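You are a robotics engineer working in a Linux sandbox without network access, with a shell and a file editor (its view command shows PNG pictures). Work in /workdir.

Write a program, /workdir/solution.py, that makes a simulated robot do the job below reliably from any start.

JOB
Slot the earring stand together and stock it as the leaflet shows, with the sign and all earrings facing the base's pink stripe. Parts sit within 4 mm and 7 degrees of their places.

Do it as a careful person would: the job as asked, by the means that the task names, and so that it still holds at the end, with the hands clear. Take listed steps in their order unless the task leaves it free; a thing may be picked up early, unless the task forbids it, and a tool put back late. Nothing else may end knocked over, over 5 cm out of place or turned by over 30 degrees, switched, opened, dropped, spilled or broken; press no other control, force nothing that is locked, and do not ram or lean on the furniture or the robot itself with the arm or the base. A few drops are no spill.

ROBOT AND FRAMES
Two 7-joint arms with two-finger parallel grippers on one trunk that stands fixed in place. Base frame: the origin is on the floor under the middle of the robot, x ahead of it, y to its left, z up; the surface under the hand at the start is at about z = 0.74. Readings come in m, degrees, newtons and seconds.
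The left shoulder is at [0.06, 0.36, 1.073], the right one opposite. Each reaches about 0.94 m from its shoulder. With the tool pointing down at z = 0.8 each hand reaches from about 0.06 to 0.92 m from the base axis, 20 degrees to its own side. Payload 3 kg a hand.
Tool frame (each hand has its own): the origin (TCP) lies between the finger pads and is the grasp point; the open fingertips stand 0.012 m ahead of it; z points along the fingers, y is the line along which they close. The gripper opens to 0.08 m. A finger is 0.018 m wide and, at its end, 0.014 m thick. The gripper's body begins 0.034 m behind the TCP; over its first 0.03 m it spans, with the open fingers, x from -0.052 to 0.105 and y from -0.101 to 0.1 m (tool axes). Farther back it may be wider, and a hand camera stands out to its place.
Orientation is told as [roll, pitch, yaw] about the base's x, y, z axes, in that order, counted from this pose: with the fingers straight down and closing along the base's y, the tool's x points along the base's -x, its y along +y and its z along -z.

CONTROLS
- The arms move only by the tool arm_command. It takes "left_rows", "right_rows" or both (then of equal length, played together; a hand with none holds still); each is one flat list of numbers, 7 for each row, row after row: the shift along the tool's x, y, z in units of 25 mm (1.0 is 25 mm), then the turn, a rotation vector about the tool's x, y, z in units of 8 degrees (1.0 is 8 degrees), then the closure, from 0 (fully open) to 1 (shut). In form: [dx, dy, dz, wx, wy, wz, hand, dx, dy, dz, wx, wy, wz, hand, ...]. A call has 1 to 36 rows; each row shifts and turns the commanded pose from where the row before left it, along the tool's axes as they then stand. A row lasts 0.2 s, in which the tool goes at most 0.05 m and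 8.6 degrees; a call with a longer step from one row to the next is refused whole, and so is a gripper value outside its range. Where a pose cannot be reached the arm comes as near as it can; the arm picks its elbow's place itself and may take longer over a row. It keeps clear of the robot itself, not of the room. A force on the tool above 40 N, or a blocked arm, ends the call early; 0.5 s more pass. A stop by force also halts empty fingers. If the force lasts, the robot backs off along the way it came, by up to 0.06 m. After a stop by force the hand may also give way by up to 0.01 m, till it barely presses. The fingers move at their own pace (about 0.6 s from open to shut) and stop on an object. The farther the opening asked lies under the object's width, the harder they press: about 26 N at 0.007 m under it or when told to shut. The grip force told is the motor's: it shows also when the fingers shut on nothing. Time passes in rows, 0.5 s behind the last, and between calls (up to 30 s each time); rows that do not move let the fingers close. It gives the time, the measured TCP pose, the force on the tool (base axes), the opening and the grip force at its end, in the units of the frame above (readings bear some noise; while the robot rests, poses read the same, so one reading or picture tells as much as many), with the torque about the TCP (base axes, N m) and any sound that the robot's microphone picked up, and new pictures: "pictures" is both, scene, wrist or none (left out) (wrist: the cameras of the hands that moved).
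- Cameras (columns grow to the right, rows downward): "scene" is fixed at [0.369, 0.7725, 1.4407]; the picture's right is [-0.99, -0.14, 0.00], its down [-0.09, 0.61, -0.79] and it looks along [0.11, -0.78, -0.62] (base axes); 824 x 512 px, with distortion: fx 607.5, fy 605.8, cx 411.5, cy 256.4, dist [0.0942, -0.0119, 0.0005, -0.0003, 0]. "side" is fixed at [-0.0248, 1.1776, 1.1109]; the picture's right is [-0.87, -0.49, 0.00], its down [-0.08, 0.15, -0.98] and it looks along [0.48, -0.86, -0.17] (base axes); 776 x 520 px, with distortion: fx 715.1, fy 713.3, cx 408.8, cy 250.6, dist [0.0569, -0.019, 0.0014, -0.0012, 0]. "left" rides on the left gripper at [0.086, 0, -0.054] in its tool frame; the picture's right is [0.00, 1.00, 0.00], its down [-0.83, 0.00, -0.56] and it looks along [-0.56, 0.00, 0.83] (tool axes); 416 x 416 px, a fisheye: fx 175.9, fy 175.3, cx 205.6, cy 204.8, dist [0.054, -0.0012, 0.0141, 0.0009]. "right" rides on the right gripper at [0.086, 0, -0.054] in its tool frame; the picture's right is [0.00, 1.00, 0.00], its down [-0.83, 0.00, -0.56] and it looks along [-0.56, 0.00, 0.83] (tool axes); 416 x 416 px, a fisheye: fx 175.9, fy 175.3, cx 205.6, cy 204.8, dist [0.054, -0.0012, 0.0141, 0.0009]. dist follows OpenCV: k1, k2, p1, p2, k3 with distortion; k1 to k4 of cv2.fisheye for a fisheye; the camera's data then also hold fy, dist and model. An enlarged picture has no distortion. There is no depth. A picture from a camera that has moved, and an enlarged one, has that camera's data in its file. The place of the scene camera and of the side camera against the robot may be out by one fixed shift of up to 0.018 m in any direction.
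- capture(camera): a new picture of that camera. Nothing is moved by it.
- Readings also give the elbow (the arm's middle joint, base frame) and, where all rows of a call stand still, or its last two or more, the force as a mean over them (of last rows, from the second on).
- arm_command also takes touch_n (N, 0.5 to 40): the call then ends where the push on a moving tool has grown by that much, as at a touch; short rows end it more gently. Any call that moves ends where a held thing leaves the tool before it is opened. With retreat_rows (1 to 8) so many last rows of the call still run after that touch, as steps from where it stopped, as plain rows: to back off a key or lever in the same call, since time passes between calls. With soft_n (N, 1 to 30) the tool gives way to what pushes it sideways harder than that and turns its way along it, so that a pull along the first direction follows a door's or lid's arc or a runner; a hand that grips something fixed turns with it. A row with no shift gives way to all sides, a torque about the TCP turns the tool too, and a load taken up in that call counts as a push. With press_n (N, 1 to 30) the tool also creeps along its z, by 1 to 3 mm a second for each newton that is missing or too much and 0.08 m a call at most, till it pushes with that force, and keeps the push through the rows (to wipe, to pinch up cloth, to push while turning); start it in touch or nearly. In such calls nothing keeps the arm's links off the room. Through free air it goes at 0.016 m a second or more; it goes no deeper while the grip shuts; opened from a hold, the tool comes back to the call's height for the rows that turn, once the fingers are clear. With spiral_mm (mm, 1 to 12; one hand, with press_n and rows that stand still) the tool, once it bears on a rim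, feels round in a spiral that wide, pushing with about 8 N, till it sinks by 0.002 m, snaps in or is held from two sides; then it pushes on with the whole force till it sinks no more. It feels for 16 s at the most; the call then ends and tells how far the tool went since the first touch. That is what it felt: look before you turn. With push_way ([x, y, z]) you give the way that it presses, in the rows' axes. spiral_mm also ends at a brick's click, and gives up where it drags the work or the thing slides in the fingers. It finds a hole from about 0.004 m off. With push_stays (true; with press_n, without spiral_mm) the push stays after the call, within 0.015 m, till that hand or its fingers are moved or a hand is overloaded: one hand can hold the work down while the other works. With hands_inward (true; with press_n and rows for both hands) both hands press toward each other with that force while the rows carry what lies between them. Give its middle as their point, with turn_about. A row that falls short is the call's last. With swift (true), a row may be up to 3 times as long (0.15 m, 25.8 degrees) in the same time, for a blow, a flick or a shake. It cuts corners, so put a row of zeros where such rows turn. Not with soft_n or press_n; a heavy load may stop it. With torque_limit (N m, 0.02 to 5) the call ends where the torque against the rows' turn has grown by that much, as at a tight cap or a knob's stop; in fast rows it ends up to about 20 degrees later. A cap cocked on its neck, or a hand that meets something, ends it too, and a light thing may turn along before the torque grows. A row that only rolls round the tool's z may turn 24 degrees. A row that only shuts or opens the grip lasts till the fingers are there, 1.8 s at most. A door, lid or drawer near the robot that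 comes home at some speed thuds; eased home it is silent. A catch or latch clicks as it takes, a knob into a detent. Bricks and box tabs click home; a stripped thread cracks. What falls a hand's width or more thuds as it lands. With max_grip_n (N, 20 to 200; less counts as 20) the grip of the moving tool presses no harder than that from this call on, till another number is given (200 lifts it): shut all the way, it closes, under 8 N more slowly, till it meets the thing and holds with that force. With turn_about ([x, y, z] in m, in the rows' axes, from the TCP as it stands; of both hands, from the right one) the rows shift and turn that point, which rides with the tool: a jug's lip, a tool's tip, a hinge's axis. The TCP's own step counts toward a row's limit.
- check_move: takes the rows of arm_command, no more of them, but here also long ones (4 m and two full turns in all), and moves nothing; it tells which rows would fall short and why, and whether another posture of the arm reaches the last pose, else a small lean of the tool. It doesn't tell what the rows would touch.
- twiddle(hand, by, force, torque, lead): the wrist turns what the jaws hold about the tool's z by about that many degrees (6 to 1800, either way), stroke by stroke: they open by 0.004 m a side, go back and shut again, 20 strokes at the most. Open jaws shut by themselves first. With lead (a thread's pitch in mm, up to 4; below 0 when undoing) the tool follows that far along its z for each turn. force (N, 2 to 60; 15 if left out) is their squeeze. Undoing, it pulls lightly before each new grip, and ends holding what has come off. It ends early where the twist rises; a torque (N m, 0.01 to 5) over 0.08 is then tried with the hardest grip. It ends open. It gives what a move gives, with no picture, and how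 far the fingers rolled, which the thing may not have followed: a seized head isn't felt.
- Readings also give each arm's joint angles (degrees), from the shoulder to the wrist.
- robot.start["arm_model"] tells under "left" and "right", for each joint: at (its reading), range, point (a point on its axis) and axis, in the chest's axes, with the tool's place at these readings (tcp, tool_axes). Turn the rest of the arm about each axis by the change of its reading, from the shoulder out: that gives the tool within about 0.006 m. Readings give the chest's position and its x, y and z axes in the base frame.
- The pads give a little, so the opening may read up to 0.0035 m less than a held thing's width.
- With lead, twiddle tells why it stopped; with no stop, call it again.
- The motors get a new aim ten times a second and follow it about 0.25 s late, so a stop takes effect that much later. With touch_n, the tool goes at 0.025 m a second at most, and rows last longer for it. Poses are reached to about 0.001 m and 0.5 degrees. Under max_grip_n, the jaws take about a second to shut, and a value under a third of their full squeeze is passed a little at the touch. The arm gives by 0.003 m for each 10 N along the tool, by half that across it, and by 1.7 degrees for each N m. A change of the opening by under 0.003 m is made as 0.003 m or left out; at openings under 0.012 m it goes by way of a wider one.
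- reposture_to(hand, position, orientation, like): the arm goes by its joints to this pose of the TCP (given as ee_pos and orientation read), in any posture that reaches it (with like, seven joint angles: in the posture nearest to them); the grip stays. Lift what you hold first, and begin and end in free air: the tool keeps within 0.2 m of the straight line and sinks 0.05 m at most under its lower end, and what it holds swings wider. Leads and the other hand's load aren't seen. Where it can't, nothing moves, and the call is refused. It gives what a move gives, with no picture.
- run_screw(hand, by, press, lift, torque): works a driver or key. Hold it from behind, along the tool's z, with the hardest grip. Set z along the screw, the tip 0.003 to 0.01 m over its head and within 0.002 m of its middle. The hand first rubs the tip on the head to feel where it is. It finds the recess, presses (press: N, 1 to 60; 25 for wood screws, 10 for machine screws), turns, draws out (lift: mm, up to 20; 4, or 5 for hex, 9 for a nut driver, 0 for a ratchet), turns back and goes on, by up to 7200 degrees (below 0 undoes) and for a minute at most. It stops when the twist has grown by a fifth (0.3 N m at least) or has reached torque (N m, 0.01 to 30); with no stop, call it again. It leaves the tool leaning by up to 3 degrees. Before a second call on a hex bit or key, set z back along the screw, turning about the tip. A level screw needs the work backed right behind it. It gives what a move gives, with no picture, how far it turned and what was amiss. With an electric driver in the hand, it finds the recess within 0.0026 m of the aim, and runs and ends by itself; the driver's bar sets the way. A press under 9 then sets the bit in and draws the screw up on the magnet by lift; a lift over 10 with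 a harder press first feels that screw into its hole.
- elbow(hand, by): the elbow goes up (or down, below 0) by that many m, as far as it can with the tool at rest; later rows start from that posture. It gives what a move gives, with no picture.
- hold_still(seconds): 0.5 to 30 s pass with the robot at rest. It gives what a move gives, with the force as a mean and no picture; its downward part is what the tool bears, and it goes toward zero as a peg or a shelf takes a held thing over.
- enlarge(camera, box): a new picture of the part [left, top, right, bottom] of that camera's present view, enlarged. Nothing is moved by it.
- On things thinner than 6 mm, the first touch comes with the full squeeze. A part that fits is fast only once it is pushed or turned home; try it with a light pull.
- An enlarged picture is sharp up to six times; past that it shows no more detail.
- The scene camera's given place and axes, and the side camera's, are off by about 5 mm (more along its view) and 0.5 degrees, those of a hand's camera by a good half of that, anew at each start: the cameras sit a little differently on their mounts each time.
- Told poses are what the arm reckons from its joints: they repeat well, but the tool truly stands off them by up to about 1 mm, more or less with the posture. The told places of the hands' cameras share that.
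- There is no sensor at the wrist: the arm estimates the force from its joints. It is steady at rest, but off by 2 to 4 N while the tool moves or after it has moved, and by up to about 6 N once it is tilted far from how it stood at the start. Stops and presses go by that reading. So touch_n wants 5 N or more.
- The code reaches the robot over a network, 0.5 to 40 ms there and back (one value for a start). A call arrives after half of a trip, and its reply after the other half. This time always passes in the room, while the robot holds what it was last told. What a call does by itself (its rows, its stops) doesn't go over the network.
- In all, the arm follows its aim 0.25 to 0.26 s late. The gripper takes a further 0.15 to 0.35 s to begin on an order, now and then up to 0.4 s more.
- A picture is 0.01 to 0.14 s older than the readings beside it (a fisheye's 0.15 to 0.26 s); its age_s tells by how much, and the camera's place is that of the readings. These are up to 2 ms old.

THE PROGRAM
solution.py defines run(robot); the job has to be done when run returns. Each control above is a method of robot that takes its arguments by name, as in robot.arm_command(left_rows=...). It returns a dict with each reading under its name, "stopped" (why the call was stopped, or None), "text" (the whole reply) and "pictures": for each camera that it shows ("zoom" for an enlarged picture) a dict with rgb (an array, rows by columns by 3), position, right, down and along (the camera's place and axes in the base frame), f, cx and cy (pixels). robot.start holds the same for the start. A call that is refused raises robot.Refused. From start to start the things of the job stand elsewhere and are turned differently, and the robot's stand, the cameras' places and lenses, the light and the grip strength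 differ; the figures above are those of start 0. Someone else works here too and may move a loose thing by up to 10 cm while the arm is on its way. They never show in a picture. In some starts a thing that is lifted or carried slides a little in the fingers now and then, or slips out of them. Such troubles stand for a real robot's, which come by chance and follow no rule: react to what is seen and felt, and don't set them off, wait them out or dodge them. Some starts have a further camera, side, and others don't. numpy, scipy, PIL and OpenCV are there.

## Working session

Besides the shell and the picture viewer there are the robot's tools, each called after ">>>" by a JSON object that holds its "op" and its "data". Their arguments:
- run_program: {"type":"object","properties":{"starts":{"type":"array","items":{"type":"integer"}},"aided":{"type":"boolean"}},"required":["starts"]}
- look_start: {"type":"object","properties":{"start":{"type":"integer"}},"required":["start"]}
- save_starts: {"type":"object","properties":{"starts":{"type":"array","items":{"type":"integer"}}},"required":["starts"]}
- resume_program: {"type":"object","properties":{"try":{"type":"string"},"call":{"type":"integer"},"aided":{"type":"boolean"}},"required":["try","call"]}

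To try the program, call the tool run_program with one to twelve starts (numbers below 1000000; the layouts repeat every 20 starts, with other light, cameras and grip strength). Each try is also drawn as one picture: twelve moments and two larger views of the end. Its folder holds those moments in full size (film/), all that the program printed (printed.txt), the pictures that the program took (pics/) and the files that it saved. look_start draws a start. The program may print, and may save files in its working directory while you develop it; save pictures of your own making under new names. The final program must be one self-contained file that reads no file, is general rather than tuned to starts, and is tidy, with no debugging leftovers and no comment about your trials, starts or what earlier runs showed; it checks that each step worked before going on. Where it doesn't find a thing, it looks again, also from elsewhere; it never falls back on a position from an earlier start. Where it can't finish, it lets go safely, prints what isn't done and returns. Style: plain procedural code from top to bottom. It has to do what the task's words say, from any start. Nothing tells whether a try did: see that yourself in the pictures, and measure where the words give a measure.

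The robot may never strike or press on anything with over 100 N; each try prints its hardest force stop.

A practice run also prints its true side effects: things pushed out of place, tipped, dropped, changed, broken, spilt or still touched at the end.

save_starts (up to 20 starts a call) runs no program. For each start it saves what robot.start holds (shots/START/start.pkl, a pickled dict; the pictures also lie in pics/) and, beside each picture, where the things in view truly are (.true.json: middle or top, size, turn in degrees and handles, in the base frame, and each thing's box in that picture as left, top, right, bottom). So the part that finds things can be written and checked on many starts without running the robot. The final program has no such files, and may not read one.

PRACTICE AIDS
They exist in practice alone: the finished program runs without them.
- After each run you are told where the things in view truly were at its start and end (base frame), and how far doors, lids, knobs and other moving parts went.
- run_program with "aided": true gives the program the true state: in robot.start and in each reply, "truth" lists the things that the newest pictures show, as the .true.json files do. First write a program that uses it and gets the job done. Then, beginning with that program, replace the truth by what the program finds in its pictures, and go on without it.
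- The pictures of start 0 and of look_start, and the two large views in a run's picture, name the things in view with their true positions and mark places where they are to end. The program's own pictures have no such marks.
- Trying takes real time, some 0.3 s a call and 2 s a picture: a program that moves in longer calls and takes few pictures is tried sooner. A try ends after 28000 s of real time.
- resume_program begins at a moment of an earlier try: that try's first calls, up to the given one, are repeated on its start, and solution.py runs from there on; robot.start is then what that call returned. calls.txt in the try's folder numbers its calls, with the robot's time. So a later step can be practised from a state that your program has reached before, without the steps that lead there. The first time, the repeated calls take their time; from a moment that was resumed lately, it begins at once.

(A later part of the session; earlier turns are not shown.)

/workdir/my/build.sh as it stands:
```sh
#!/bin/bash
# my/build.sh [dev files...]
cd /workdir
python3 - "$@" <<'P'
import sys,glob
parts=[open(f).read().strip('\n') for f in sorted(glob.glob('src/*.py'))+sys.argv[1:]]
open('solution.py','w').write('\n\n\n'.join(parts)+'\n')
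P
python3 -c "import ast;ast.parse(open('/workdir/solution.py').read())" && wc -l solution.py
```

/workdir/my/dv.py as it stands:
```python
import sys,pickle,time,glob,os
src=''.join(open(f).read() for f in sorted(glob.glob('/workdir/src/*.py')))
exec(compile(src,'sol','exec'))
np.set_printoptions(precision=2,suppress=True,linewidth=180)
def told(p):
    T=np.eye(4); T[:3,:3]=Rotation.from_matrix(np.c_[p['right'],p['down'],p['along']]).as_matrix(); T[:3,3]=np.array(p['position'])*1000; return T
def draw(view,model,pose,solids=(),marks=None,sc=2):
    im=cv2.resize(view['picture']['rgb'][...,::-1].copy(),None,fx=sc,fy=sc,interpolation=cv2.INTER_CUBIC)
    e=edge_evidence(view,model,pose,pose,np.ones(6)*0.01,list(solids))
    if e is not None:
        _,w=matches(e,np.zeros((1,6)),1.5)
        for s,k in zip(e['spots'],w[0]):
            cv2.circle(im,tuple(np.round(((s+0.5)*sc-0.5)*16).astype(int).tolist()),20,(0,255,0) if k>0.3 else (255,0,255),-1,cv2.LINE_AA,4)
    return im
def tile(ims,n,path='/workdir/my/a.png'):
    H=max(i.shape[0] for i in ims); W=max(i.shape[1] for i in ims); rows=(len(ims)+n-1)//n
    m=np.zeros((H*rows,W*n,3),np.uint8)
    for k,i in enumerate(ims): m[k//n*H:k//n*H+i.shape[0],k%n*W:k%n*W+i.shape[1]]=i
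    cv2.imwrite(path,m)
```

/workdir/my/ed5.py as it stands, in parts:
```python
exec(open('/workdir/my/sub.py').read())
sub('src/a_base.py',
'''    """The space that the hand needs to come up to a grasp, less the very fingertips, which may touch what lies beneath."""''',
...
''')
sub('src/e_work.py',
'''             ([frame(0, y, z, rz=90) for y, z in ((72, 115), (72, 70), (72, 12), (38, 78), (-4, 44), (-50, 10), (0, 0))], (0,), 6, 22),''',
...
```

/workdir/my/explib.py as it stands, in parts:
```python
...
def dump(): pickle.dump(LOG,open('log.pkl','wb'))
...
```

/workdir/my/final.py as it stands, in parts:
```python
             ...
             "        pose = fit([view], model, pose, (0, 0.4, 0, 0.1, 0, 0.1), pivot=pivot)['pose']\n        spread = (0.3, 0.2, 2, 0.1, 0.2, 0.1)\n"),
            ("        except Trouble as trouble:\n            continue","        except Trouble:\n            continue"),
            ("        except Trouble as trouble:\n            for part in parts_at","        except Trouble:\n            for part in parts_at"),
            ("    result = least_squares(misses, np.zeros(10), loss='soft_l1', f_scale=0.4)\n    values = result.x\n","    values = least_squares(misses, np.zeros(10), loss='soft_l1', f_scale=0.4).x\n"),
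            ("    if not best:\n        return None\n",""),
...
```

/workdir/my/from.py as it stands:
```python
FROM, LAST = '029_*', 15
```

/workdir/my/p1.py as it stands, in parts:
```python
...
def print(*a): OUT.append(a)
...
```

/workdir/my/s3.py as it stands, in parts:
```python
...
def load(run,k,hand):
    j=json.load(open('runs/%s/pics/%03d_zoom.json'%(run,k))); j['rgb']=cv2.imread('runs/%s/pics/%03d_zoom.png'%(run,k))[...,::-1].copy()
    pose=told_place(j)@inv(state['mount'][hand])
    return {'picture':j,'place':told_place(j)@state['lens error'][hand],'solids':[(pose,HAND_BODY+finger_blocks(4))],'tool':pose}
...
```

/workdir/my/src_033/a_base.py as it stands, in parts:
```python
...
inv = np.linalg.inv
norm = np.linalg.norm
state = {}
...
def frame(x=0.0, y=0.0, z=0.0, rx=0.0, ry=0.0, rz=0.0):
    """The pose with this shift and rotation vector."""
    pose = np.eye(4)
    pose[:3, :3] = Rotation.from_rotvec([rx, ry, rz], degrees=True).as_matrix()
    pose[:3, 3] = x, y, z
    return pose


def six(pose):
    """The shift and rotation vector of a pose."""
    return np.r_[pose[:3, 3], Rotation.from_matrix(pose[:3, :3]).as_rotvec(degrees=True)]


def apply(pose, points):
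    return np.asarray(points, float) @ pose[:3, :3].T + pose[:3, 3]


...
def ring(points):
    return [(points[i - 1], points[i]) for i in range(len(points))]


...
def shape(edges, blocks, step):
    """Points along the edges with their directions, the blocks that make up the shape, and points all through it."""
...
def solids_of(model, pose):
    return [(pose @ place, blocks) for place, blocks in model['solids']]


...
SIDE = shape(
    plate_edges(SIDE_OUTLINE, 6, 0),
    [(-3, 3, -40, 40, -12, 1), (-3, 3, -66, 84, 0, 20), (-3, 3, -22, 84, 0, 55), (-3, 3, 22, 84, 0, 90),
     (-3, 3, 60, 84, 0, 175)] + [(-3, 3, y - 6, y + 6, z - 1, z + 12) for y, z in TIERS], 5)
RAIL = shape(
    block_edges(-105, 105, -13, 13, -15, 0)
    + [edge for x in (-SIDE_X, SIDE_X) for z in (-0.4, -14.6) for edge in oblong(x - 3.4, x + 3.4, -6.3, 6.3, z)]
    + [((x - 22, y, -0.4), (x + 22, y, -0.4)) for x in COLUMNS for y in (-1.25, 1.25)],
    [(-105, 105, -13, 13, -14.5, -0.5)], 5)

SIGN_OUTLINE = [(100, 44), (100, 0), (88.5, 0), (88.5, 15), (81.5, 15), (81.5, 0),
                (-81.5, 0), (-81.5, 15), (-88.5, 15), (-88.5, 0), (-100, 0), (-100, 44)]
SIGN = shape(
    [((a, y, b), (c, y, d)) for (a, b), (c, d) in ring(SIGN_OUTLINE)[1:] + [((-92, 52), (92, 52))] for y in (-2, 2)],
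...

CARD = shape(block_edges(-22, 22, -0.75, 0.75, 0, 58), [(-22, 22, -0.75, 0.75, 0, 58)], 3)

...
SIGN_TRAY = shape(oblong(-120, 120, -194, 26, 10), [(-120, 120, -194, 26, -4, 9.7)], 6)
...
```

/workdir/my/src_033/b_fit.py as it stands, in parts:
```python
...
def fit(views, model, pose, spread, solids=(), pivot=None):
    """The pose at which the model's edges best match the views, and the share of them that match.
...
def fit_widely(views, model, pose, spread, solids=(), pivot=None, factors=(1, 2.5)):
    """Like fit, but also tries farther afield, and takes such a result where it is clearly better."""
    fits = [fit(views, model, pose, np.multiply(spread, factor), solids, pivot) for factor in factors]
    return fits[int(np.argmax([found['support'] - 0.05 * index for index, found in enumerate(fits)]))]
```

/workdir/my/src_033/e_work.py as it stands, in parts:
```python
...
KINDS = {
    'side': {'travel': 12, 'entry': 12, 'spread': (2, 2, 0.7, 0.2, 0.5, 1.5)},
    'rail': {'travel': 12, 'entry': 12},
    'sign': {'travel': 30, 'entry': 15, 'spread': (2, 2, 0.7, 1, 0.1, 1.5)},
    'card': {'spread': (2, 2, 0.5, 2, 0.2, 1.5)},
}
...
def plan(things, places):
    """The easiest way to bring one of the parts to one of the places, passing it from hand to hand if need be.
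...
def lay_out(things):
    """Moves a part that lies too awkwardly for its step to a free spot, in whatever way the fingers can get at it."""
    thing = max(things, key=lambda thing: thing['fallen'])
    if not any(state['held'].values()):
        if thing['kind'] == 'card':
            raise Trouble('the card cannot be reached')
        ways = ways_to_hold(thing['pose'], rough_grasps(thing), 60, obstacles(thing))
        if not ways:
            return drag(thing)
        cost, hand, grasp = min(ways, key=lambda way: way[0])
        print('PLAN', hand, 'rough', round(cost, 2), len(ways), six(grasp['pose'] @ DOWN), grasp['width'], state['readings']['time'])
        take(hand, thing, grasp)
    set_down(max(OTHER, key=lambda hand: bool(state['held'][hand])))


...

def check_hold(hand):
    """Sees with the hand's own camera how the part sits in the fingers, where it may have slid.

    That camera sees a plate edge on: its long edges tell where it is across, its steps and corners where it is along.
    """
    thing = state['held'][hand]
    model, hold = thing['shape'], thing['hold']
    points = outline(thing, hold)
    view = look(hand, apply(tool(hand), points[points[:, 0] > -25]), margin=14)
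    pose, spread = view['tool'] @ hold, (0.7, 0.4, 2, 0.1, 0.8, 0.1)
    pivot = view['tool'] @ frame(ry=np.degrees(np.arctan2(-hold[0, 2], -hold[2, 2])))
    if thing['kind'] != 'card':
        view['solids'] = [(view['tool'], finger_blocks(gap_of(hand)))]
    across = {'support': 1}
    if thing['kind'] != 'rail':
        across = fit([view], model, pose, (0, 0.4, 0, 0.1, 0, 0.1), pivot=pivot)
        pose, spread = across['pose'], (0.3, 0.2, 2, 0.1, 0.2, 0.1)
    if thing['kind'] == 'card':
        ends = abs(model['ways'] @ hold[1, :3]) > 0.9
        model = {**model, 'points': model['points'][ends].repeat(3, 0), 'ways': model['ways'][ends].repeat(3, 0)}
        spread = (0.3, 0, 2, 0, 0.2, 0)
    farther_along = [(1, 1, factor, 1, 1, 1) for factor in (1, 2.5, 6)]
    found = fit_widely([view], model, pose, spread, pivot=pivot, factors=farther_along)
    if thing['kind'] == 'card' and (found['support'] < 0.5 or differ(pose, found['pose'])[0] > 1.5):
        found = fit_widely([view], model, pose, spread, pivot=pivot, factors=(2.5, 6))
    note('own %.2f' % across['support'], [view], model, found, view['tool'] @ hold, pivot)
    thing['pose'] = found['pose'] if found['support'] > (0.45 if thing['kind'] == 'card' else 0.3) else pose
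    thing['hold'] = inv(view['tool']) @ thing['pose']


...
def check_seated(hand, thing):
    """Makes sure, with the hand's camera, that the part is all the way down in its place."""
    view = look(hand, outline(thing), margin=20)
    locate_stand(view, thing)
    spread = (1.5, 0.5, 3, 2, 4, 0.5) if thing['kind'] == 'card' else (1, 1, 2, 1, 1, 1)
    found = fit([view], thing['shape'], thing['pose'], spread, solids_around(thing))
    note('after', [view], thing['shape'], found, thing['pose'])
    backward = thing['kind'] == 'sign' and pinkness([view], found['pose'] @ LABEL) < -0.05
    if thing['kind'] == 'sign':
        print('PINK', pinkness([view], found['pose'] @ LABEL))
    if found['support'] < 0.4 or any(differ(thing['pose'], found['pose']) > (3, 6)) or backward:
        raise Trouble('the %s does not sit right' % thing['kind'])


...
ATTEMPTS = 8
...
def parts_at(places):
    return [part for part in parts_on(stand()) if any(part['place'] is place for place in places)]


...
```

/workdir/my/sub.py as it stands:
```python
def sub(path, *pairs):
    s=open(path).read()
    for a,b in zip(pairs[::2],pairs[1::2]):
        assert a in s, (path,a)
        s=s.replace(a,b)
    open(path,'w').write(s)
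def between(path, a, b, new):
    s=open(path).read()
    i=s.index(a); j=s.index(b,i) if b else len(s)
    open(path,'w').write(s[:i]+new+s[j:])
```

```bash
cd /workdir; cat > my/s5.py <<'P'
exec(open('/workdir/my/dv.py').read())
S=pickle.load(open('my/signs.pkl','rb'))
res=[]
for l in S:
    if l['tag'].split()[0] in('take','after'):
        v=l['views'][0]; eye=apply(inv(l['pose']),v['place'][:3,3])
        if eye[1]<-20:
            sgn=np.sign(eye[0])
            m=shape([((94.5*sgn,-2,18),(94.5*sgn,-2,47))],[(-100,100,-2,2,0,44)],2)
            f=fit([v],m,l['pose'],(0.8,0,0,0,0,0))
            res.append((l['tag'][:4],f['support'],six(inv(l['pose'])@f['pose'])[0]*sgn))
for t in('take','afte'):
    r=np.array([a[1:] for a in res if a[0]==t]); print(t,len(r),np.percentile(r[:,0],[0,10,50]),np.percentile(r[:,1],[0,10,50,90,100]))
def end_line(eye,r=8):
    out=[]
    for sgn in(-1,1):
        c=np.array([(100-r)*sgn,52-r]); d=eye[[0,2]]-c
        a=np.arctan2(d[1],d[0])-sgn*np.arccos(r/norm(d))
        x,z=c+r*np.array([np.cos(a),np.sin(a)])
        out.append(((x,-2,z),(x,2,z)))
    return out
for l in S:
    if l['tag'].startswith('own'):
        v=l['views'][0]; eye=apply(inv(l['pose']),v['place'][:3,3])
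        sgn=np.sign(eye[0])
        m=shape([end_line(eye)[int(sgn>0)]],[(-1,1,-2,2,0,44)],1)
        f=fit([v],m,l['pose'],(1.5,0,0,0,0,0))
        print(l['run'],l['i'],eye.round(1),round(f['support'],2),f['count'],round(six(inv(l['pose'])@f['pose'])[0]*sgn,2),'z',six(inv(l['pivot'])@l['pose']@inv(l['prior'])@l['pivot'])[2].round(1))
P
python3 my/s5.py
```

```text
take 38 [0.   0.65 0.77] [-0.52 -0.28 -0.13 -0.01  0.17]
afte 35 [0.   0.66 0.83] [-1.76 -0.64 -0.27 -0.03  0.42]
020_start73 47 [-84.8  -1.2  99.1] 0.97 4 0.4 z -0.1
020_start88 44 [-87.5   1.3  95.2] 0.93 4 0.05 z -1.0
021_start101 79 [-25.   -4.9 124.4] 0.0 0 -0.0 z 0.8
021_start101 81 [-25.   -5.3 125.6] 0.0 0 0.0 z 1.2
021_start101 91 [ 34.5   5.4 133.4] 1.0 4 1.59 z 1.7
021_start109 68 [160.   -0.7 105.7] 0.03 4 -0.19 z -0.4
021_start114 61 [-58.2  -0.3 129. ] 0.95 4 0.39 z -0.4
022_start100 68 [134.    0.8  97.6] 0.0 4 0.0 z -1.0
022_start116 68 [157.   -3.4  93.9] 0.03 4 -0.36 z -0.4
023_start103 11 [-53.4   2.1 138.5] 0.95 4 2.07 z 3.3
024_start111 46 [ 74.7  -0.5 119.4] 0.71 4 0.09 z 0.3
025_start118 15 [-85.3   2.   99.4] 0.97 4 0.04 z -0.1
028_start107 6 [-84.3  -0.9  96.6] 0.99 4 -0.72 z -1.5
029_start123 44 [-87.6   1.8  97. ] 0.99 4 0.24 z -0.9
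029_start126 44 [-85.1  -3.6  95.1] 0.93 4 0.05 z -0.5
029_start128 46 [-88.1   0.5 100.4] 0.88 4 0.08 z 0.2
029_start131 53 [ 72.7   1.9 116.3] 0.64 4 1.12 z 1.5
029_start133 45 [-85.8  -1.3 102.8] 0.98 4 0.09 z 0.2
029_start138 52 [-86.5  -1.   97.8] 0.99 4 0.02 z -0.7
031_start142 53 [-85.1  -0.2  95.1] 0.79 4 -0.11 z -0.5
031_start144 44 [-80.6  -1.4  90.4] 0.99 4 -1.35 z -3.6
031_start145 44 [-106.7   -0.7   92.6] 0.29 4 -0.07 z -0.1
031_start147 44 [-82.6   2.   96.3] 0.63 4 0.33 z 0.1
031_start152 52 [-94.3   2.7  77.8] 0.97 4 0.02 z 0.5
031_start156 44 [-128.9   -1.7   58.3] 0.25 4 1.21 z 0.0
031_start157 44 [-119.9    0.    75.2] 0.14 4 0.23 z -0.5
032_start140 44 [-87.8   1.9 102.7] 0.99 4 0.23 z 0.4
032_start141 44 [-85.1   2.   95.3] 0.77 4 0.81 z 1.5
032_start149 44 [-85.6   1.3 101.6] 0.7 4 0.5 z 0.3
032_start150 44 [-85.7   0.2  94.7] 0.67 4 0.07 z -1.1
032_start152 44 [-94.5   2.6  78.8] 0.96 4 -0.14 z 0.2
032_start154 44 [-85.9  -1.1  93.8] 0.88 4 -0.3 z -1.1
032_start155 44 [-84.3  -1.3  96.8] 0.99 4 -0.02 z -1.3
032_start159 44 [-86.5   2.2  94.2] 0.99 4 0.23 z -0.6
035_start174 44 [-83.2   0.7  97.8] 0.88 4 0.3 z -0.5
035_start178 44 [-85.8   0.6 100.8] 0.98 4 0.33 z -0.9
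```

```bash
cd /workdir; cat > my/ed6.py <<'P'
exec(open('/workdir/my/sub.py').read())
between('src/a_base.py','SIGN = shape(','CARD = shape(','''SIGN_EDGES = (
    [((a, y, b), (c, y, d)) for (a, b), (c, d) in ring(SIGN_OUTLINE)[1:] + [((-92, 52), (92, 52))] for y in (-2, 2)]
    + [((x, -2, 18), (x, -2, 47)) for x in (-94.3, 94.3)])
SIGN_BLOCKS = [(-100, 100, -2, 2, 0, 44), (-92, 92, -2, 2, 0, 52)]
SIGN = shape(SIGN_EDGES, SIGN_BLOCKS, 5)

''')
sub('src/e_work.py','''def check_hold(hand):''','''def sign_edge_on(eye):
    """The sign as it shows from this point in its own plane, with the lines where its round corners turn away."""
    ends = []
    for way in (-1, 1):
        x, z = eye[0] - 92 * way, eye[2] - 44
        angle = np.arctan2(z, x) - way * np.arccos(8 / np.hypot(x, z))
        ends += [(92 * way + 8 * np.cos(angle), 44 + 8 * np.sin(angle)), (100 * way, 0)]
    return shape(SIGN_EDGES + [((x, -2, z), (x, 2, z)) for x, z in ends] * 2, SIGN_BLOCKS, 5)


def check_hold(hand):''',
'''    if thing['kind'] == 'card':
        ends = ''','''    if thing['kind'] == 'sign':
        model = sign_edge_on(apply(inv(pose), view['place'][:3, 3]))
    if thing['kind'] == 'card':
        ends = ''',
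'''    farther_along = [(1, 1, factor, 1, 1, 1) for factor in (1, 2.5, 6)]
    found = fit_widely([view], model, pose, spread, pivot=pivot, factors=farther_along)''',
'''    factors = [(aside, 1, along, 1, 1, 1) for aside, along in ((1, 1), (1, 2.5), (1, 6), (10, 0.5))]
    found = fit_widely([view], model, pose, spread, pivot=pivot, factors=factors)''')
P
python3 my/ed6.py; cat > my/s6.py <<'P'
exec(open('/workdir/my/dv.py').read())
from multiprocessing import Pool
def kind_of(l):
    ext=np.ptp(l['model']['points'],axis=0)
    return 'card' if ext.max()<70 else 'side' if ext[0]<7 else 'sign' if ext[1]<5 else 'rail'
if not os.path.exists('my/owns.pkl'):
    out=[]
    for d in sorted(glob.glob('runs/0[23]*_*')):
        try: L=pickle.load(open(d+'/log.pkl','rb'))
        except Exception: continue
        out+=[{**{k:l[k] for k in('views','pose','prior','pivot','support')},'kind':kind_of(l),'run':d[5:],'i':i} for i,l in enumerate(L) if l['tag'].startswith('own') and l.get('pivot') is not None]
    pickle.dump(out,open('my/owns.pkl','wb'))
O=pickle.load(open('my/owns.pkl','rb'))
SH={'card':CARD,'side':SIDE,'sign':SIGN,'rail':RAIL}; W={'card':1.5,'side':6,'sign':4,'rail':26}
def note(tag,views,model,found,*a): state['found']=found
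def one(a):
    global look
    l,dx=a; v=dict(l['views'][0]); look=lambda *a,**k:v
    off=l['pivot']@frame(dx)@inv(l['pivot'])
    thing={'kind':l['kind'],'shape':SH[l['kind']],'hold':inv(v['tool'])@off@l['prior']}
    state.update({'held':{'left':thing},'readings':{'left_ee_pos':[0,0,0],'left_orientation':[0,0,0],'left_finger_gap':W[l['kind']]/1000},'reading error':{'left':np.zeros(3)}})
    check_hold('left')
    return state['found']['support'],six(inv(l['pivot'])@thing['pose']@inv(l['prior'])@l['pivot'])
if __name__=='__main__':
    for kind in sys.argv[1:]:
        ls=[l for l in O if l['kind']==kind]
        with Pool(2) as p:
            r0=p.map(one,[(l,0) for l in ls])
            print(kind,len(ls))
            for l,(s,d) in zip(ls,r0):
                old=six(inv(l['pivot'])@l['pose']@inv(l['prior'])@l['pivot'])
                if abs(old[0]-d[0])>0.6 or abs(old[2]-d[2])>1.5 or s<0.45: print('  ',l['run'],l['i'],'old %.2f'%l['support'],old[[0,2]],'new %.2f'%s,d[[0,2]])
            for dx in (-6,-3,-1.5,1.5,3,6):
                r=p.map(one,[(l,dx) for l in ls[:40]])
                e=np.array([abs(a[1][0]-b[1][0]) for a,b in zip(r,r0)])
                print('   dx',dx,'recovered',(e<0.9).mean().round(2))
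P
OMP_NUM_THREADS=1 python3 my/s6.py sign
```

```text
sign 36
   021_start101 79 old 0.65 [0.   0.78] new 0.70 [-0.04 -1.42]
   021_start101 91 old 0.75 [0.02 1.72] new 0.72 [ 0.12 -0.12]
   021_start109 68 old 0.51 [-0.07 -0.4 ] new 0.60 [0.21 1.26]
   022_start116 68 old 0.71 [-0.11 -0.39] new 0.44 [-0.13 -0.51]
   023_start103 11 old 0.83 [-0.    3.26] new 0.80 [0.28 0.09]
   028_start107 6 old 0.82 [ 0.   -1.48] new 0.81 [0.32 2.5 ]
   029_start126 44 old 0.70 [-0.01 -0.45] new 0.72 [0.42 1.41]
   029_start131 53 old 0.74 [0.   1.49] new 0.64 [ 0.31 -0.42]
   031_start144 44 old 0.88 [-0.   -3.56] new 0.73 [0.08 0.43]
   032_start149 44 old 0.84 [0.   0.35] new 0.62 [ 0.05 -1.55]
   dx -6 recovered 0.06
   dx -3 recovered 0.19
   dx -1.5 recovered 0.14
   dx 1.5 recovered 0.11
   dx 3 recovered 0.06
   dx 6 recovered 0.06
```

```bash
cd /workdir; cat > my/ed6.py <<'P'
exec(open('/workdir/my/sub.py').read())
between('src/a_base.py','SIGN_EDGES = (','CARD = shape(','''SIGN = shape(
    [((a, y, b), (c, y, d)) for (a, b), (c, d) in ring(SIGN_OUTLINE)[1:] + [((-92, 52), (92, 52))] for y in (-2, 2)]
    + [((x, -2, 18), (x, -2, 47)) for x in (-LABEL_END, LABEL_END)],
    [(-100, 100, -2, 2, 0, 44), (-92, 92, -2, 2, 0, 52)], 5)

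''')
sub('src/a_base.py','''SIGN_OUTLINE = [(100''','''LABEL_END = 94.3
SIGN_OUTLINE = [(100''')
between('src/e_work.py','def sign_edge_on','def check_hold','')
sub('src/e_work.py','''    if thing['kind'] == 'sign':
        model = sign_edge_on(apply(inv(pose), view['place'][:3, 3]))
''','')
P
python3 my/ed6.py; OMP_NUM_THREADS=1 python3 my/s6.py side rail card sign
cat > my/s7.py <<'P'
exec(open('/workdir/my/dv.py').read())
S=pickle.load(open('my/signs.pkl','rb'))
for l in S:
    if l['tag'].startswith('take'):
        sol=solids_of(SIGN_TRAY,l['prior']) if len(l['views'])==1 else []
        v=l['views']; sgn=np.sign(apply(inv(l['pose']),v[0]['place'][:3,3])[0])
        a=fit(v,SIGN,l['pose'],(0.3,0.5,0.3,0.5,0.1,0.5),sol)
        alt=max((fit(v,SIGN,l['pose']@frame(dx),(0.3,0.5,0.3,0.5,0.1,0.5),sol)['support'],dx) for dx in(-8,-5.7,-4,-2.5,2.5,4,5.7,8))
        errs=[six(inv(l['pose'])@fit_widely(v,SIGN,l['pose']@frame(dx,1),KINDS['sign']['spread'],sol)['pose'])[0] for dx in(-4,-2,0,2,4)]
        if a['support']-alt[0]<0.22 or max(np.abs(errs))>0.4: print(l['run'],len(v),'%.2f -> %.2f alt %.2f@%s'%(l['support'],a['support'],*alt),np.round(errs,1))
P
python3 my/s7.py
```

```text
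side 92
   021_start100 29 old 0.42 [0.69 2.22] new 0.60 [ 2.43 -0.78]
   021_start100 37 old 0.40 [ 0.15 -0.09] new 0.40 [ 0.15 -0.09]
   021_start100 45 old 0.41 [ 0.19 -0.09] new 0.41 [ 0.19 -0.09]
   021_start100 49 old 0.42 [ 0.35 -0.25] new 0.42 [ 0.35 -0.25]
   021_start100 63 old 0.45 [ 0.11 -0.12] new 0.45 [ 0.11 -0.12]
   021_start100 67 old 0.37 [0.14 0.25] new 0.37 [0.14 0.25]
   021_start100 69 old 0.41 [ 0.28 -0.4 ] new 0.41 [ 0.28 -0.4 ]
   021_start100 71 old 0.38 [ 0.11 -0.04] new 0.38 [ 0.11 -0.04]
   021_start100 73 old 0.38 [0.26 0.18] new 0.38 [0.26 0.18]
   021_start100 81 old 0.32 [ 0.34 -0.61] new 0.32 [ 0.34 -0.61]
   021_start100 83 old 0.37 [-0.02  1.11] new 0.37 [-0.02  1.11]
   022_start100 33 old 0.34 [0.03 1.31] new 0.34 [0.03 1.31]
   dx -6 recovered 0.48
   dx -3 recovered 0.5
   dx -1.5 recovered 0.25
   dx 1.5 recovered 0.3
   dx 3 recovered 0.38
   dx 6 recovered 0.45
rail 103
   dx -6 recovered 0.1
   dx -3 recovered 0.52
   dx -1.5 recovered 1.0
   dx 1.5 recovered 0.98
   dx 3 recovered 0.5
   dx 6 recovered 0.1
card 312
   029_start133 77 old 0.75 [-1.97  1.26] new 0.58 [0.02 0.  ]
   dx -6 recovered 0.48
   dx -3 recovered 0.98
   dx -1.5 recovered 0.98
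   dx 1.5 recovered 0.88
   dx 3 recovered 0.88
   dx 6 recovered 0.6
sign 36
   dx -6 recovered 0.06
   dx -3 recovered 0.06
   dx -1.5 recovered 0.03
   dx 1.5 recovered 0.03
   dx 3 recovered 0.08
   dx 6 recovered 0.03
020_start73 1 0.69 -> 0.72 alt 0.51@-5.7 [-0.1 -0.1 -0.  -0.  -0. ]
020_start88 1 0.68 -> 0.71 alt 0.54@5.7 [-0.1 -0.1 -0.1 -0.1 -0. ]
021_start101 2 0.64 -> 0.64 alt 0.43@-5.7 [-0. -0. -0. -0.  0.]
021_start101 2 0.84 -> 0.73 alt 0.53@-5.7 [-0.  -0.   0.   0.   0.1]
021_start101 2 0.87 -> 0.72 alt 0.54@-2.5 [-0.2 -0.2 -0.1 -0.   0. ]
021_start109 2 0.70 -> 0.72 alt 0.52@4 [0. 0. 0. 0. 0.]
022_start100 1 0.80 -> 0.77 alt 0.65@-5.7 [-0.1 -0.  -0.  -0.   0. ]
022_start100 2 0.80 -> 0.73 alt 0.55@-2.5 [0.1 0.1 0.1 0.1 0.1]
022_start103 1 0.72 -> 0.74 alt 0.55@-5.7 [-0.1 -0.1 -0.1 -0.  -0. ]
023_start103 2 0.83 -> 0.82 alt 0.80@2.5 [-0.5 -0.4 -0.2 -0.1  0. ]
025_start118 1 0.58 -> 0.64 alt 0.48@5.7 [-0.1 -0.1 -0.  -0.   0. ]
029_start123 1 0.73 -> 0.74 alt 0.56@-5.7 [-0.1 -0.1 -0.1 -0.  -0. ]
029_start131 1 0.77 -> 0.76 alt 0.59@5.7 [0.4 0.2 0.5 0.5 0.4]
031_start142 1 0.68 -> 0.72 alt 0.53@-5.7 [-0. -0. -0. -0.  0.]
031_start144 1 0.69 -> 0.73 alt 0.58@-5.7 [-0.   0.   0.   0.   0.1]
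031_start152 1 0.73 -> 0.69 alt 0.54@-5.7 [0.1 0.1 0.1 0.1 0.1]
032_start140 1 0.74 -> 0.81 alt 0.59@-5.7 [-0. -0. -0. -0. -0.]
032_start150 1 0.67 -> 0.72 alt 0.52@-5.7 [-0. -0.  0.  0.  0.]
032_start154 1 0.64 -> 0.70 alt 0.49@-5.7 [-0.1 -0.1 -0.1 -0.  -0. ]
035_start178 1 0.62 -> 0.66 alt 0.46@-5.7 [-0.1 -0.  -0.  -0.   0. ]
```

```bash
cd /workdir; cat my/e8.py; sed -n '/^def fit_part/,/^def leave/p' src/e_work.py; grep " 268.6 \| 166.5 \| 141.2 " runs/035_start178/calls.txt
```

```text
import glob
plain_steps = leaflet_steps


def run(robot):
    for f in sorted(glob.glob('/workdir/runs/%s/*.pkl' % FROM)):
        if 'log' not in f:
            r = pickle.load(open(f, 'rb'))['readings']
            if abs(r['time'] - robot.start['time']) < 0.06 and norm(np.subtract(r['left_ee_pos'], robot.start['left_ee_pos'])) < 0.004:
                break
    else:
        raise RuntimeError('no state')
    say('from', f)
    restore(robot, f)
    steps = plain_steps()[len(parts_on(stand())):LAST]
    first = 'trouble' in f
    try:
        while steps:
            if first:
                first = False
                back_away()
                from_any_vantage(survey_again)
                find_lost(steps[0][3])
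            fit_part(*steps[0][1:])
            steps.pop(0)
            save('state%d' % len(steps), False)
    except Trouble as trouble:
        print('Stopped, because %s. Not done: %s.' % (trouble, ', '.join(step[0] for step in steps)))
    finally:
        save()
    leave()
def fit_part(kind, colour, places):
    """Brings one part to its place. Where something goes amiss, it looks at the table anew and tries again."""
    for attempt in range(ATTEMPTS):
        try:
            if attempt:
                back_away()
                from_any_vantage(survey_again)
                find_lost(places)
            if parts_at(places):
                return
            things = [part for part in unused(kind) if part['colour'] == colour]
            way = plan(things, places)
            if not way:
                lay_out(things)
                raise Trouble('the %s lay too awkwardly' % kind)
            thing, place, first, pose, last = way
            if not state['held'][first[0]]:
                take(first[0], thing, first[1])
            if pose is not None:
                go(first[0], pose @ first[1]['pose'], slack=20)
                take(last[0], thing, last[1])
            (put_card if kind == 'card' else put)(last[0], place)
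            check_seated(last[0], thing)
            return
        except Trouble as trouble:
            for part in parts_at(places):
                part.update(lost=True, fallen=True)
            print('TROUBLE', trouble)
            save('trouble%d' % len(LOG))
            if attempt == ATTEMPTS - 1:
                raise


def leave():
110 141.2 s hold_still
111 141.2 s enlarge
130 166.5 s hold_still
131 166.5 s enlarge
207 268.6 s hold_still
```

```bash
cd /workdir; cat > my/ed6.py <<'P'
exec(open('/workdir/my/sub.py').read())
sub('src/e_work.py','''    """Brings one part to its place. Where something goes amiss, it looks at the table anew and tries again."""
    for attempt in range(ATTEMPTS):''','''    """Brings one part to its place. Where something goes amiss, it looks at the table anew and tries again.

    After two such tries with the part in hand, it is set down to be gripped afresh; a card would fall flat, and is kept.
    """
    tries_in_hand = 0
    for attempt in range(ATTEMPTS):''',
'''            way = plan(things, places)
''','''            way = plan(things, places) if tries_in_hand < 2 or kind == 'card' else None
''',
'''            for part in parts_at(places):
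                part.update(lost=True, fallen=True)
''','''            tries_in_hand = tries_in_hand + 1 if any(state['held'].values()) else 0
            for part in parts_at(places):
                part.update(lost=True, fallen=True)
''')
sub('src/e_work.py','it is set down to be gripped afresh; a card would fall flat, and is kept.','it is set down and gripped afresh, but for a card, which would fall flat.')
sub('src/e_work.py','''    After two such tries with the part in hand, it is set down and gripped afresh, but for a card, which would fall flat.''','''    A part that stays in hand through two such tries is set down and gripped afresh; not a card, which would fall flat.''')
sub('my/final.py','''as trouble:\\n            for part in parts_at","        except Trouble:\\n            for part in parts_at"''','''as trouble:\\n            tries_in_hand","        except Trouble:\\n            tries_in_hand"''')
P
python3 my/ed6.py; python3 my/final.py; cat > my/e10.py <<'P'
plain_take = take
spoilt = []


def take(hand, thing, grasp):
    if thing['kind'] == 'sign':
        thing['shape'] = SIGN
    plain_take(hand, thing, grasp)
    if thing['kind'] == 'sign' and not spoilt:
        spoilt.append(1)
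        print('INJECT hold error')
        thing['hold'] = thing['hold'] @ frame(5)
P
echo "FROM, LAST = '035_start178', 7" > my/from.py; my/build.sh my/dev.py my/e8.py my/e10.py my/from.py; grep " 268.6 " runs/035_start178/calls.txt
```

```text
1574 lines; 0 over 120; longest 120
1733 solution.py
207 268.6 s hold_still
```

>>> {"op": "resume_program", "data": {"try": "035_start178", "call": 208, "aided": true}}

```text
start 178: the program crashed; ended at 269 s after 0 calls; force stops 0; side effects: none; picture: runs/036_start178/film.png
truly, at the start (base frame, m): stand base middle [0.367, -0.098, 0.75], turned -88.0 degrees; stepped side middle [0.45, -0.438, 0.839], turned -78.0 degrees; stepped side middle [0.46, -0.487, 0.839], turned -78.0 degrees; teal display card middle [0.361, -0.291, 0.777], turned -78.0 degrees; purple display card middle [0.372, -0.345, 0.777], turned -78.0 degrees; yellow display card middle [0.383, -0.398, 0.777], turned -78.0 degrees; yellow display card middle [0.41, -0.281, 0.777], turned -78.0 degrees; teal display card middle [0.421, -0.335, 0.777], turned -78.0 degrees; purple display card middle [0.432, -0.388, 0.777], turned -78.0 degrees; purple display card middle [0.459, -0.271, 0.777], turned -78.0 degrees; yellow display card middle [0.47, -0.325, 0.777], turned -78.0 degrees; teal display card middle [0.48, -0.378, 0.777], turned -78.0 degrees; card rail middle [0.354, 0.202, 0.761], turned -97.0 degrees; card rail middle [0.408, 0.196, 0.761], turned -97.0 degrees; card rail middle [0.463, 0.19, 0.761], turned -97.0 degrees; header sign middle [0.517, 0.184, 0.77], turned -97.0 degrees
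truly, at the end (base frame, m): stand base middle [0.367, -0.098, 0.75], turned -88.0 degrees; stepped side middle [0.373, -0.013, 0.841], turned -88.0 degrees; stepped side middle [0.379, -0.183, 0.841], turned -88.0 degrees; teal display card middle [0.361, -0.291, 0.777], turned -78.0 degrees; purple display card middle [0.372, -0.345, 0.777], turned -78.0 degrees; yellow display card middle [0.383, -0.398, 0.777], turned -78.0 degrees; yellow display card middle [0.41, -0.281, 0.777], turned -78.0 degrees; teal display card middle [0.421, -0.335, 0.777], turned -78.0 degrees; purple display card middle [0.432, -0.388, 0.777], turned -78.0 degrees; purple display card middle [0.459, -0.271, 0.777], turned -78.0 degrees; yellow display card middle [0.47, -0.325, 0.777], turned -78.0 degrees; teal display card middle [0.481, -0.378, 0.777], turned -78.0 degrees; card rail middle [0.321, -0.099, 0.787], turned -88.0 degrees; card rail middle [0.365, -0.099, 0.822], turned -88.0 degrees; card rail middle [0.407, -0.097, 0.857], turned -88.0 degrees; header sign middle [0.517, 0.184, 0.77], turned -97.0 degrees
Traceback (most recent call last):
  File "solution.py", line 1697, in run
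    raise RuntimeError('no state')
RuntimeError: no state
```

```bash
cd /workdir; sed -n 205,211p runs/035_start178/calls.txt; tail -2 runs/036_start178/calls.txt; python3 -c "
import pickle
r=pickle.load(open('runs/035_start178/state10.pkl','rb'))['readings']; print(r['time'],r['left_ee_pos'])"
```

```text
205 265.7 s arm_command
206 267.6 s arm_command
207 268.6 s hold_still
208 268.7 s enlarge
209 274.3 s arm_command
210 275.3 s hold_still
211 275.3 s enlarge
207 268.6 s hold_still
208 268.7 s enlarge
268.6 [0.367, -0.0992, 0.9152]
```

```bash
cd /workdir; sed -i 's/< 0.06 and/< 0.16 and/' my/e8.py; my/build.sh my/dev.py my/e8.py my/e10.py my/from.py
```

```text
1733 solution.py
```

>>> {"op": "resume_program", "data": {"try": "035_start178", "call": 208, "aided": true}}

```text
start 178: the program ran to its end; ended at 366 s after 80 calls; force stops 0; side effects: none; picture: runs/037_start178/film.png
truly, at the start (base frame, m): stand base middle [0.367, -0.098, 0.75], turned -88.0 degrees; stepped side middle [0.45, -0.438, 0.839], turned -78.0 degrees; stepped side middle [0.46, -0.487, 0.839], turned -78.0 degrees; teal display card middle [0.361, -0.291, 0.777], turned -78.0 degrees; purple display card middle [0.372, -0.345, 0.777], turned -78.0 degrees; yellow display card middle [0.383, -0.398, 0.777], turned -78.0 degrees; yellow display card middle [0.41, -0.281, 0.777], turned -78.0 degrees; teal display card middle [0.421, -0.335, 0.777], turned -78.0 degrees; purple display card middle [0.432, -0.388, 0.777], turned -78.0 degrees; purple display card middle [0.459, -0.271, 0.777], turned -78.0 degrees; yellow display card middle [0.47, -0.325, 0.777], turned -78.0 degrees; teal display card middle [0.48, -0.378, 0.777], turned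 -78.0 degrees; card rail middle [0.354, 0.202, 0.761], turned -97.0 degrees; card rail middle [0.408, 0.196, 0.761], turned -97.0 degrees; card rail middle [0.463, 0.19, 0.761], turned -97.0 degrees; header sign middle [0.517, 0.184, 0.77], turned -97.0 degrees
truly, at the end (base frame, m): stand base middle [0.367, -0.098, 0.75], turned -88.0 degrees; stepped side middle [0.373, -0.013, 0.841], turned -88.0 degrees; stepped side middle [0.379, -0.183, 0.841], turned -88.0 degrees; teal display card middle [0.361, -0.291, 0.777], turned -78.0 degrees; purple display card middle [0.372, -0.345, 0.777], turned -78.0 degrees; yellow display card middle [0.383, -0.398, 0.777], turned -78.0 degrees; yellow display card middle [0.41, -0.281, 0.777], turned -78.0 degrees; teal display card middle [0.421, -0.335, 0.777], turned -78.0 degrees; purple display card middle [0.432, -0.388, 0.777], turned -78.0 degrees; purple display card middle [0.405, -0.097, 0.884], turned -88.0 degrees; yellow display card middle [0.47, -0.325, 0.777], turned -78.0 degrees; teal display card middle [0.481, -0.378, 0.777], turned -78.0 degrees; card rail middle [0.321, -0.099, 0.787], turned -88.0 degrees; card rail middle [0.365, -0.098, 0.822], turned -88.0 degrees; card rail middle [0.407, -0.097, 0.857], turned -88.0 degrees; header sign middle [0.439, -0.095, 0.931], turned -88.0 degrees
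from /workdir/runs/035_start178/state10.pkl
```

```bash
cd /workdir; grep -v "settle" runs/037_start178/debug.txt | cut -c1-120 | head -30
```

```text
PLAN left sign 0.54 [ 0.  0. 44.  0. -0.  0.] 4 268.7 
  0 take 0.64 [ 0.13 -1.45 -0.07  0.16  0.   -0.01]
gap 4.0 [-0.08  0.33  0.28  0.3  -0.1  -0.02] [-0.5, 0.9, 1.1]
INJECT hold error
  1 own 0.74 0.74 [ 0.   -0.13 -0.79 -0.    0.    0.06]
  2 stand 0.78 [ 0.12  0.67  0.21  0.13 -0.02 -0.04]
STOP left stopped in row 11 (left hand): the force on the tool changed by as much as was asked; the  [437.8  -91.28 964.
down True [ 0.63  0.5  15.8  -0.12 -0.25 -0.01] [0.5, 2.0, 1.7] 289.8
MISS
  3 own 0.76 0.76 [ 0.   -0.03  0.37 -0.   -0.01 -0.  ]
  4 stand 0.76 [ 0.07  0.16 -0.19  0.11  0.   -0.02]
STOP left stopped in row 11 (left hand): the force on the tool changed by as much as was asked; the  [437.22 -91.72 963.
down True [ 0.89  0.32 14.95  0.17 -0.16  0.02] [0.9, 1.7, 0.3] 295.9
MISS
  5 own 0.77 0.77 [ 0.   -0.01 -0.35 -0.    0.    0.02]
  6 stand 0.72 [ 0.01  0.09  0.35  0.07  0.01 -0.  ]
STOP left stopped in row 10 (left hand): the force on the tool changed by as much as was asked; the  [437.91 -91.08 963.
down True [ 0.24  1.11 15.15  0.11 -0.17  0.  ] [-0.1, 2.3, 1.9] 303.1
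MISS
  7 own 0.76 0.76 [-0.   -0.01  0.31 -0.   -0.02 -0.02]
  8 stand 0.72 [-0.18 -0.11  0.24  0.01  0.01 -0.07]
STOP left stopped in row 8 (left hand): the force on the tool changed by as much as was asked; the c [436.25 -91.13 970.
down True [ 0.38 -0.57 21.04 -0.11 -0.3  -0.41] [0.6, 1.5, 1.0] 315.0
MISS
  9 own 0.62 0.63 [ 0.    0.07  0.43  0.   -0.03  0.1 ]
  10 stand 0.74 [ 0.5  -0.09 -0.14  0.04  0.01  0.06]
down False [ 0.76  0.62  1.56 -0.05  0.86 -0.08] [-0.7, 0.9, 7.4] 322.9
down False [ 1.07  0.8  -0.24 -0.05  0.86 -0.08] [-1.0, 1.2, 7.8] 323.6
  11 stand 0.75 [-0.7  -0.52  0.3   0.02 -0.01  0.01]
  12 after 0.9 [-0.32  0.8  -0.25  0.25 -0.16 -0.04]
```

```bash
cd /workdir; sed -i 's/frame(5)/frame(-12)/' my/e10.py; echo "FROM, LAST = '035_start178', 6" > my/from.py; my/build.sh my/dev.py my/e8.py my/e10.py my/from.py
```

```text
1733 solution.py
```

>>> {"op": "resume_program", "data": {"try": "035_start178", "call": 208, "aided": true}}

```text
start 178: the program ran to its end; ended at 507 s after 201 calls; force stops 0; side effects: none; picture: runs/038_start178/film.png
truly, at the start (base frame, m): stand base middle [0.367, -0.098, 0.75], turned -88.0 degrees; stepped side middle [0.45, -0.438, 0.839], turned -78.0 degrees; stepped side middle [0.46, -0.487, 0.839], turned -78.0 degrees; teal display card middle [0.361, -0.291, 0.777], turned -78.0 degrees; purple display card middle [0.372, -0.345, 0.777], turned -78.0 degrees; yellow display card middle [0.383, -0.398, 0.777], turned -78.0 degrees; yellow display card middle [0.41, -0.281, 0.777], turned -78.0 degrees; teal display card middle [0.421, -0.335, 0.777], turned -78.0 degrees; purple display card middle [0.432, -0.388, 0.777], turned -78.0 degrees; purple display card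 middle [0.459, -0.271, 0.777], turned -78.0 degrees; yellow display card middle [0.47, -0.325, 0.777], turned -78.0 degrees; teal display card middle [0.48, -0.378, 0.777], turned -78.0 degrees; card rail middle [0.354, 0.202, 0.761], turned -97.0 degrees; card rail middle [0.408, 0.196, 0.761], turned -97.0 degrees; card rail middle [0.463, 0.19, 0.761], turned -97.0 degrees; header sign middle [0.517, 0.184, 0.77], turned -97.0 degrees
truly, at the end (base frame, m): stand base middle [0.367, -0.098, 0.75], turned -88.0 degrees; stepped side middle [0.373, -0.012, 0.841], turned -88.0 degrees; stepped side middle [0.379, -0.183, 0.841], turned -88.0 degrees; teal display card middle [0.361, -0.291, 0.777], turned -78.0 degrees; purple display card middle [0.372, -0.345, 0.777], turned -78.0 degrees; yellow display card middle [0.383, -0.398, 0.777], turned -78.0 degrees; yellow display card middle [0.41, -0.281, 0.777], turned -78.0 degrees; teal display card middle [0.421, -0.335, 0.777], turned -78.0 degrees; purple display card middle [0.432, -0.388, 0.777], turned -78.0 degrees; purple display card middle [0.459, -0.271, 0.777], turned -78.0 degrees; yellow display card middle [0.47, -0.325, 0.777], turned -78.0 degrees; teal display card middle [0.481, -0.378, 0.777], turned -78.0 degrees; card rail middle [0.321, -0.099, 0.787], turned -88.0 degrees; card rail middle [0.365, -0.098, 0.822], turned -88.0 degrees; card rail middle [0.406, -0.097, 0.857], turned -88.0 degrees; header sign middle [0.439, -0.095, 0.931], turned -88.0 degrees
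from /workdir/runs/035_start178/state10.pkl
TROUBLE the sign does not go in
TROUBLE the sign does not go in
TROUBLE the sign lay too awkwardly
```

```bash
cd /workdir; grep -A9 "PLAN.*card" runs/035_start174/debug.txt | grep "own\|gap" | cut -c1-90 | tail -6; cat > solution.py <<'P'
def run(robot):
    s = robot.start
    print({k: s[k] for k in s if k.startswith('right_') or k in ('stopped', 'time')})
    print(s['text'][:300])
P
```

```text
gap 1.4 [ 0.17  0.23 -0.22 -0.1  -0.1  -0.07] [0.3, -1.2, -0.5]
  91 own 0.77 0.93 [ 0.05  0.45  0.06  0.16 -0.18 -0.02]
down False 3.5 [-0.15  0.3  -0.29  0.04  0.12 -0.27] [0.1, -0.8, -0.1] 517.9
gap 1.4 [ 0.17 -0.4  -0.07 -0.2  -0.2  -0.22] [0.5, -0.3, -1.4]
  97 own 0.69 0.78 [-0.13  0.49 -0.19  0.16  0.02 -0.05]
down False 3.5 [-0.18 -0.26 -0.55  0.19 -0.15 -0.13] [0.6, -0.9, -1.4] 549.6
```

>>> {"op": "resume_program", "data": {"try": "034_start174", "call": 412, "aided": true}}

```text
start 174: the program ran to its end; ended at 522 s after 0 calls; force stops 0; side effects: none; picture: runs/039_start174/film.png
truly, at the start (base frame, m): stand base middle [0.532, -0.006, 0.75], turned -93.0 degrees; stepped side middle [0.566, -0.341, 0.839], turned -86.0 degrees; stepped side middle [0.57, -0.39, 0.839], turned -86.0 degrees; teal display card middle [0.497, -0.183, 0.777], turned -86.0 degrees; purple display card middle [0.501, -0.238, 0.777], turned -86.0 degrees; yellow display card middle [0.505, -0.293, 0.777], turned -86.0 degrees; yellow display card middle [0.547, -0.179, 0.777], turned -86.0 degrees; teal display card middle [0.551, -0.234, 0.777], turned -86.0 degrees; purple display card middle [0.555, -0.289, 0.777], turned -86.0 degrees; purple display card middle [0.597, -0.176, 0.777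], turned -86.0 degrees; yellow display card middle [0.601, -0.231, 0.777], turned -86.0 degrees; teal display card middle [0.605, -0.286, 0.777], turned -86.0 degrees; card rail middle [0.421, 0.363, 0.761], turned 91.0 degrees; card rail middle [0.466, 0.279, 0.761], turned -95.0 degrees; card rail middle [0.518, 0.238, 0.761], turned -87.0 degrees; header sign middle [0.575, 0.27, 0.77], turned -95.0 degrees
truly, at the end (base frame, m): stand base middle [0.532, -0.006, 0.75], turned -93.0 degrees; stepped side middle [0.546, 0.078, 0.841], turned -93.0 degrees; stepped side middle [0.536, -0.092, 0.841], turned -93.0 degrees; teal display card middle [0.528, -0.007, 0.849], turned -93.0 degrees; purple display card middle [0.573, -0.009, 0.884], turned -93.0 degrees; yellow display card middle [0.484, -0.004, 0.814], turned -93.0 degrees; yellow display card middle [0.489, 0.048, 0.814], turned -93.0 degrees; teal display card middle [0.531, 0.046, 0.849], turned -93.0 degrees; purple display card middle [0.575, 0.043, 0.884], turned -93.0 degrees; purple display card middle [0.567, -0.061, 0.884], turned -93.0 degrees; yellow display card middle [0.517, -0.158, 0.759], turned -91.0 degrees; teal display card middle [0.525, -0.059, 0.849], turned -93.0 degrees; card rail middle [0.53, -0.007, 0.822], turned 87.0 degrees; card rail middle [0.572, -0.008, 0.857], turned -93.0 degrees; card rail middle [0.486, -0.004, 0.787], turned -93.0 degrees; header sign middle [0.603, -0.01, 0.931], turned -93.0 degrees
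{'stopped': 'stopped in row 9 (right hand): the held thing left the tool; the commanded pose is now the measured one', 'time': 522.0, 'right_ee_pos': [0.4997, -0.0976, 0.9549], 'right_orientation': [-8.8, 0.7, 88.4], 'right_contact_force': [0.6, -1.4, -1.4], 'right_torque': [0.21, -0.07, -0.06], 'right_finger_gap': 0.0, 'right_gripper_force': 18.7, 'right_joint angles': [4.4, 1.1, 27.2, 138.4, -10.6, 34.1, -48.4], 'right_elbow': [0.1362, -0.3159, 1.3881]}
time: 522.0
left_ee_pos: [0.4209, 0.373, 1.0691]
left_orientation: [-0.2, 0.3, -0.1]
left_contact_force: [0.8, 0.6, -1.9]
left_torque: [0.02, 0.19, 0.08]
left_finger_gap: 0.0799
left_gripper_force: 0.1
left_joint angles: [8.1, -33.7, -9.5, 151.0, -5.7, 62.7, 2.7]
left_elbow: [-0.045, 0.389, 1.3809]
```

```bash
cd /workdir; cp -r src my/src_040; my/build.sh my/dev.py
```

```text
1683 solution.py
```

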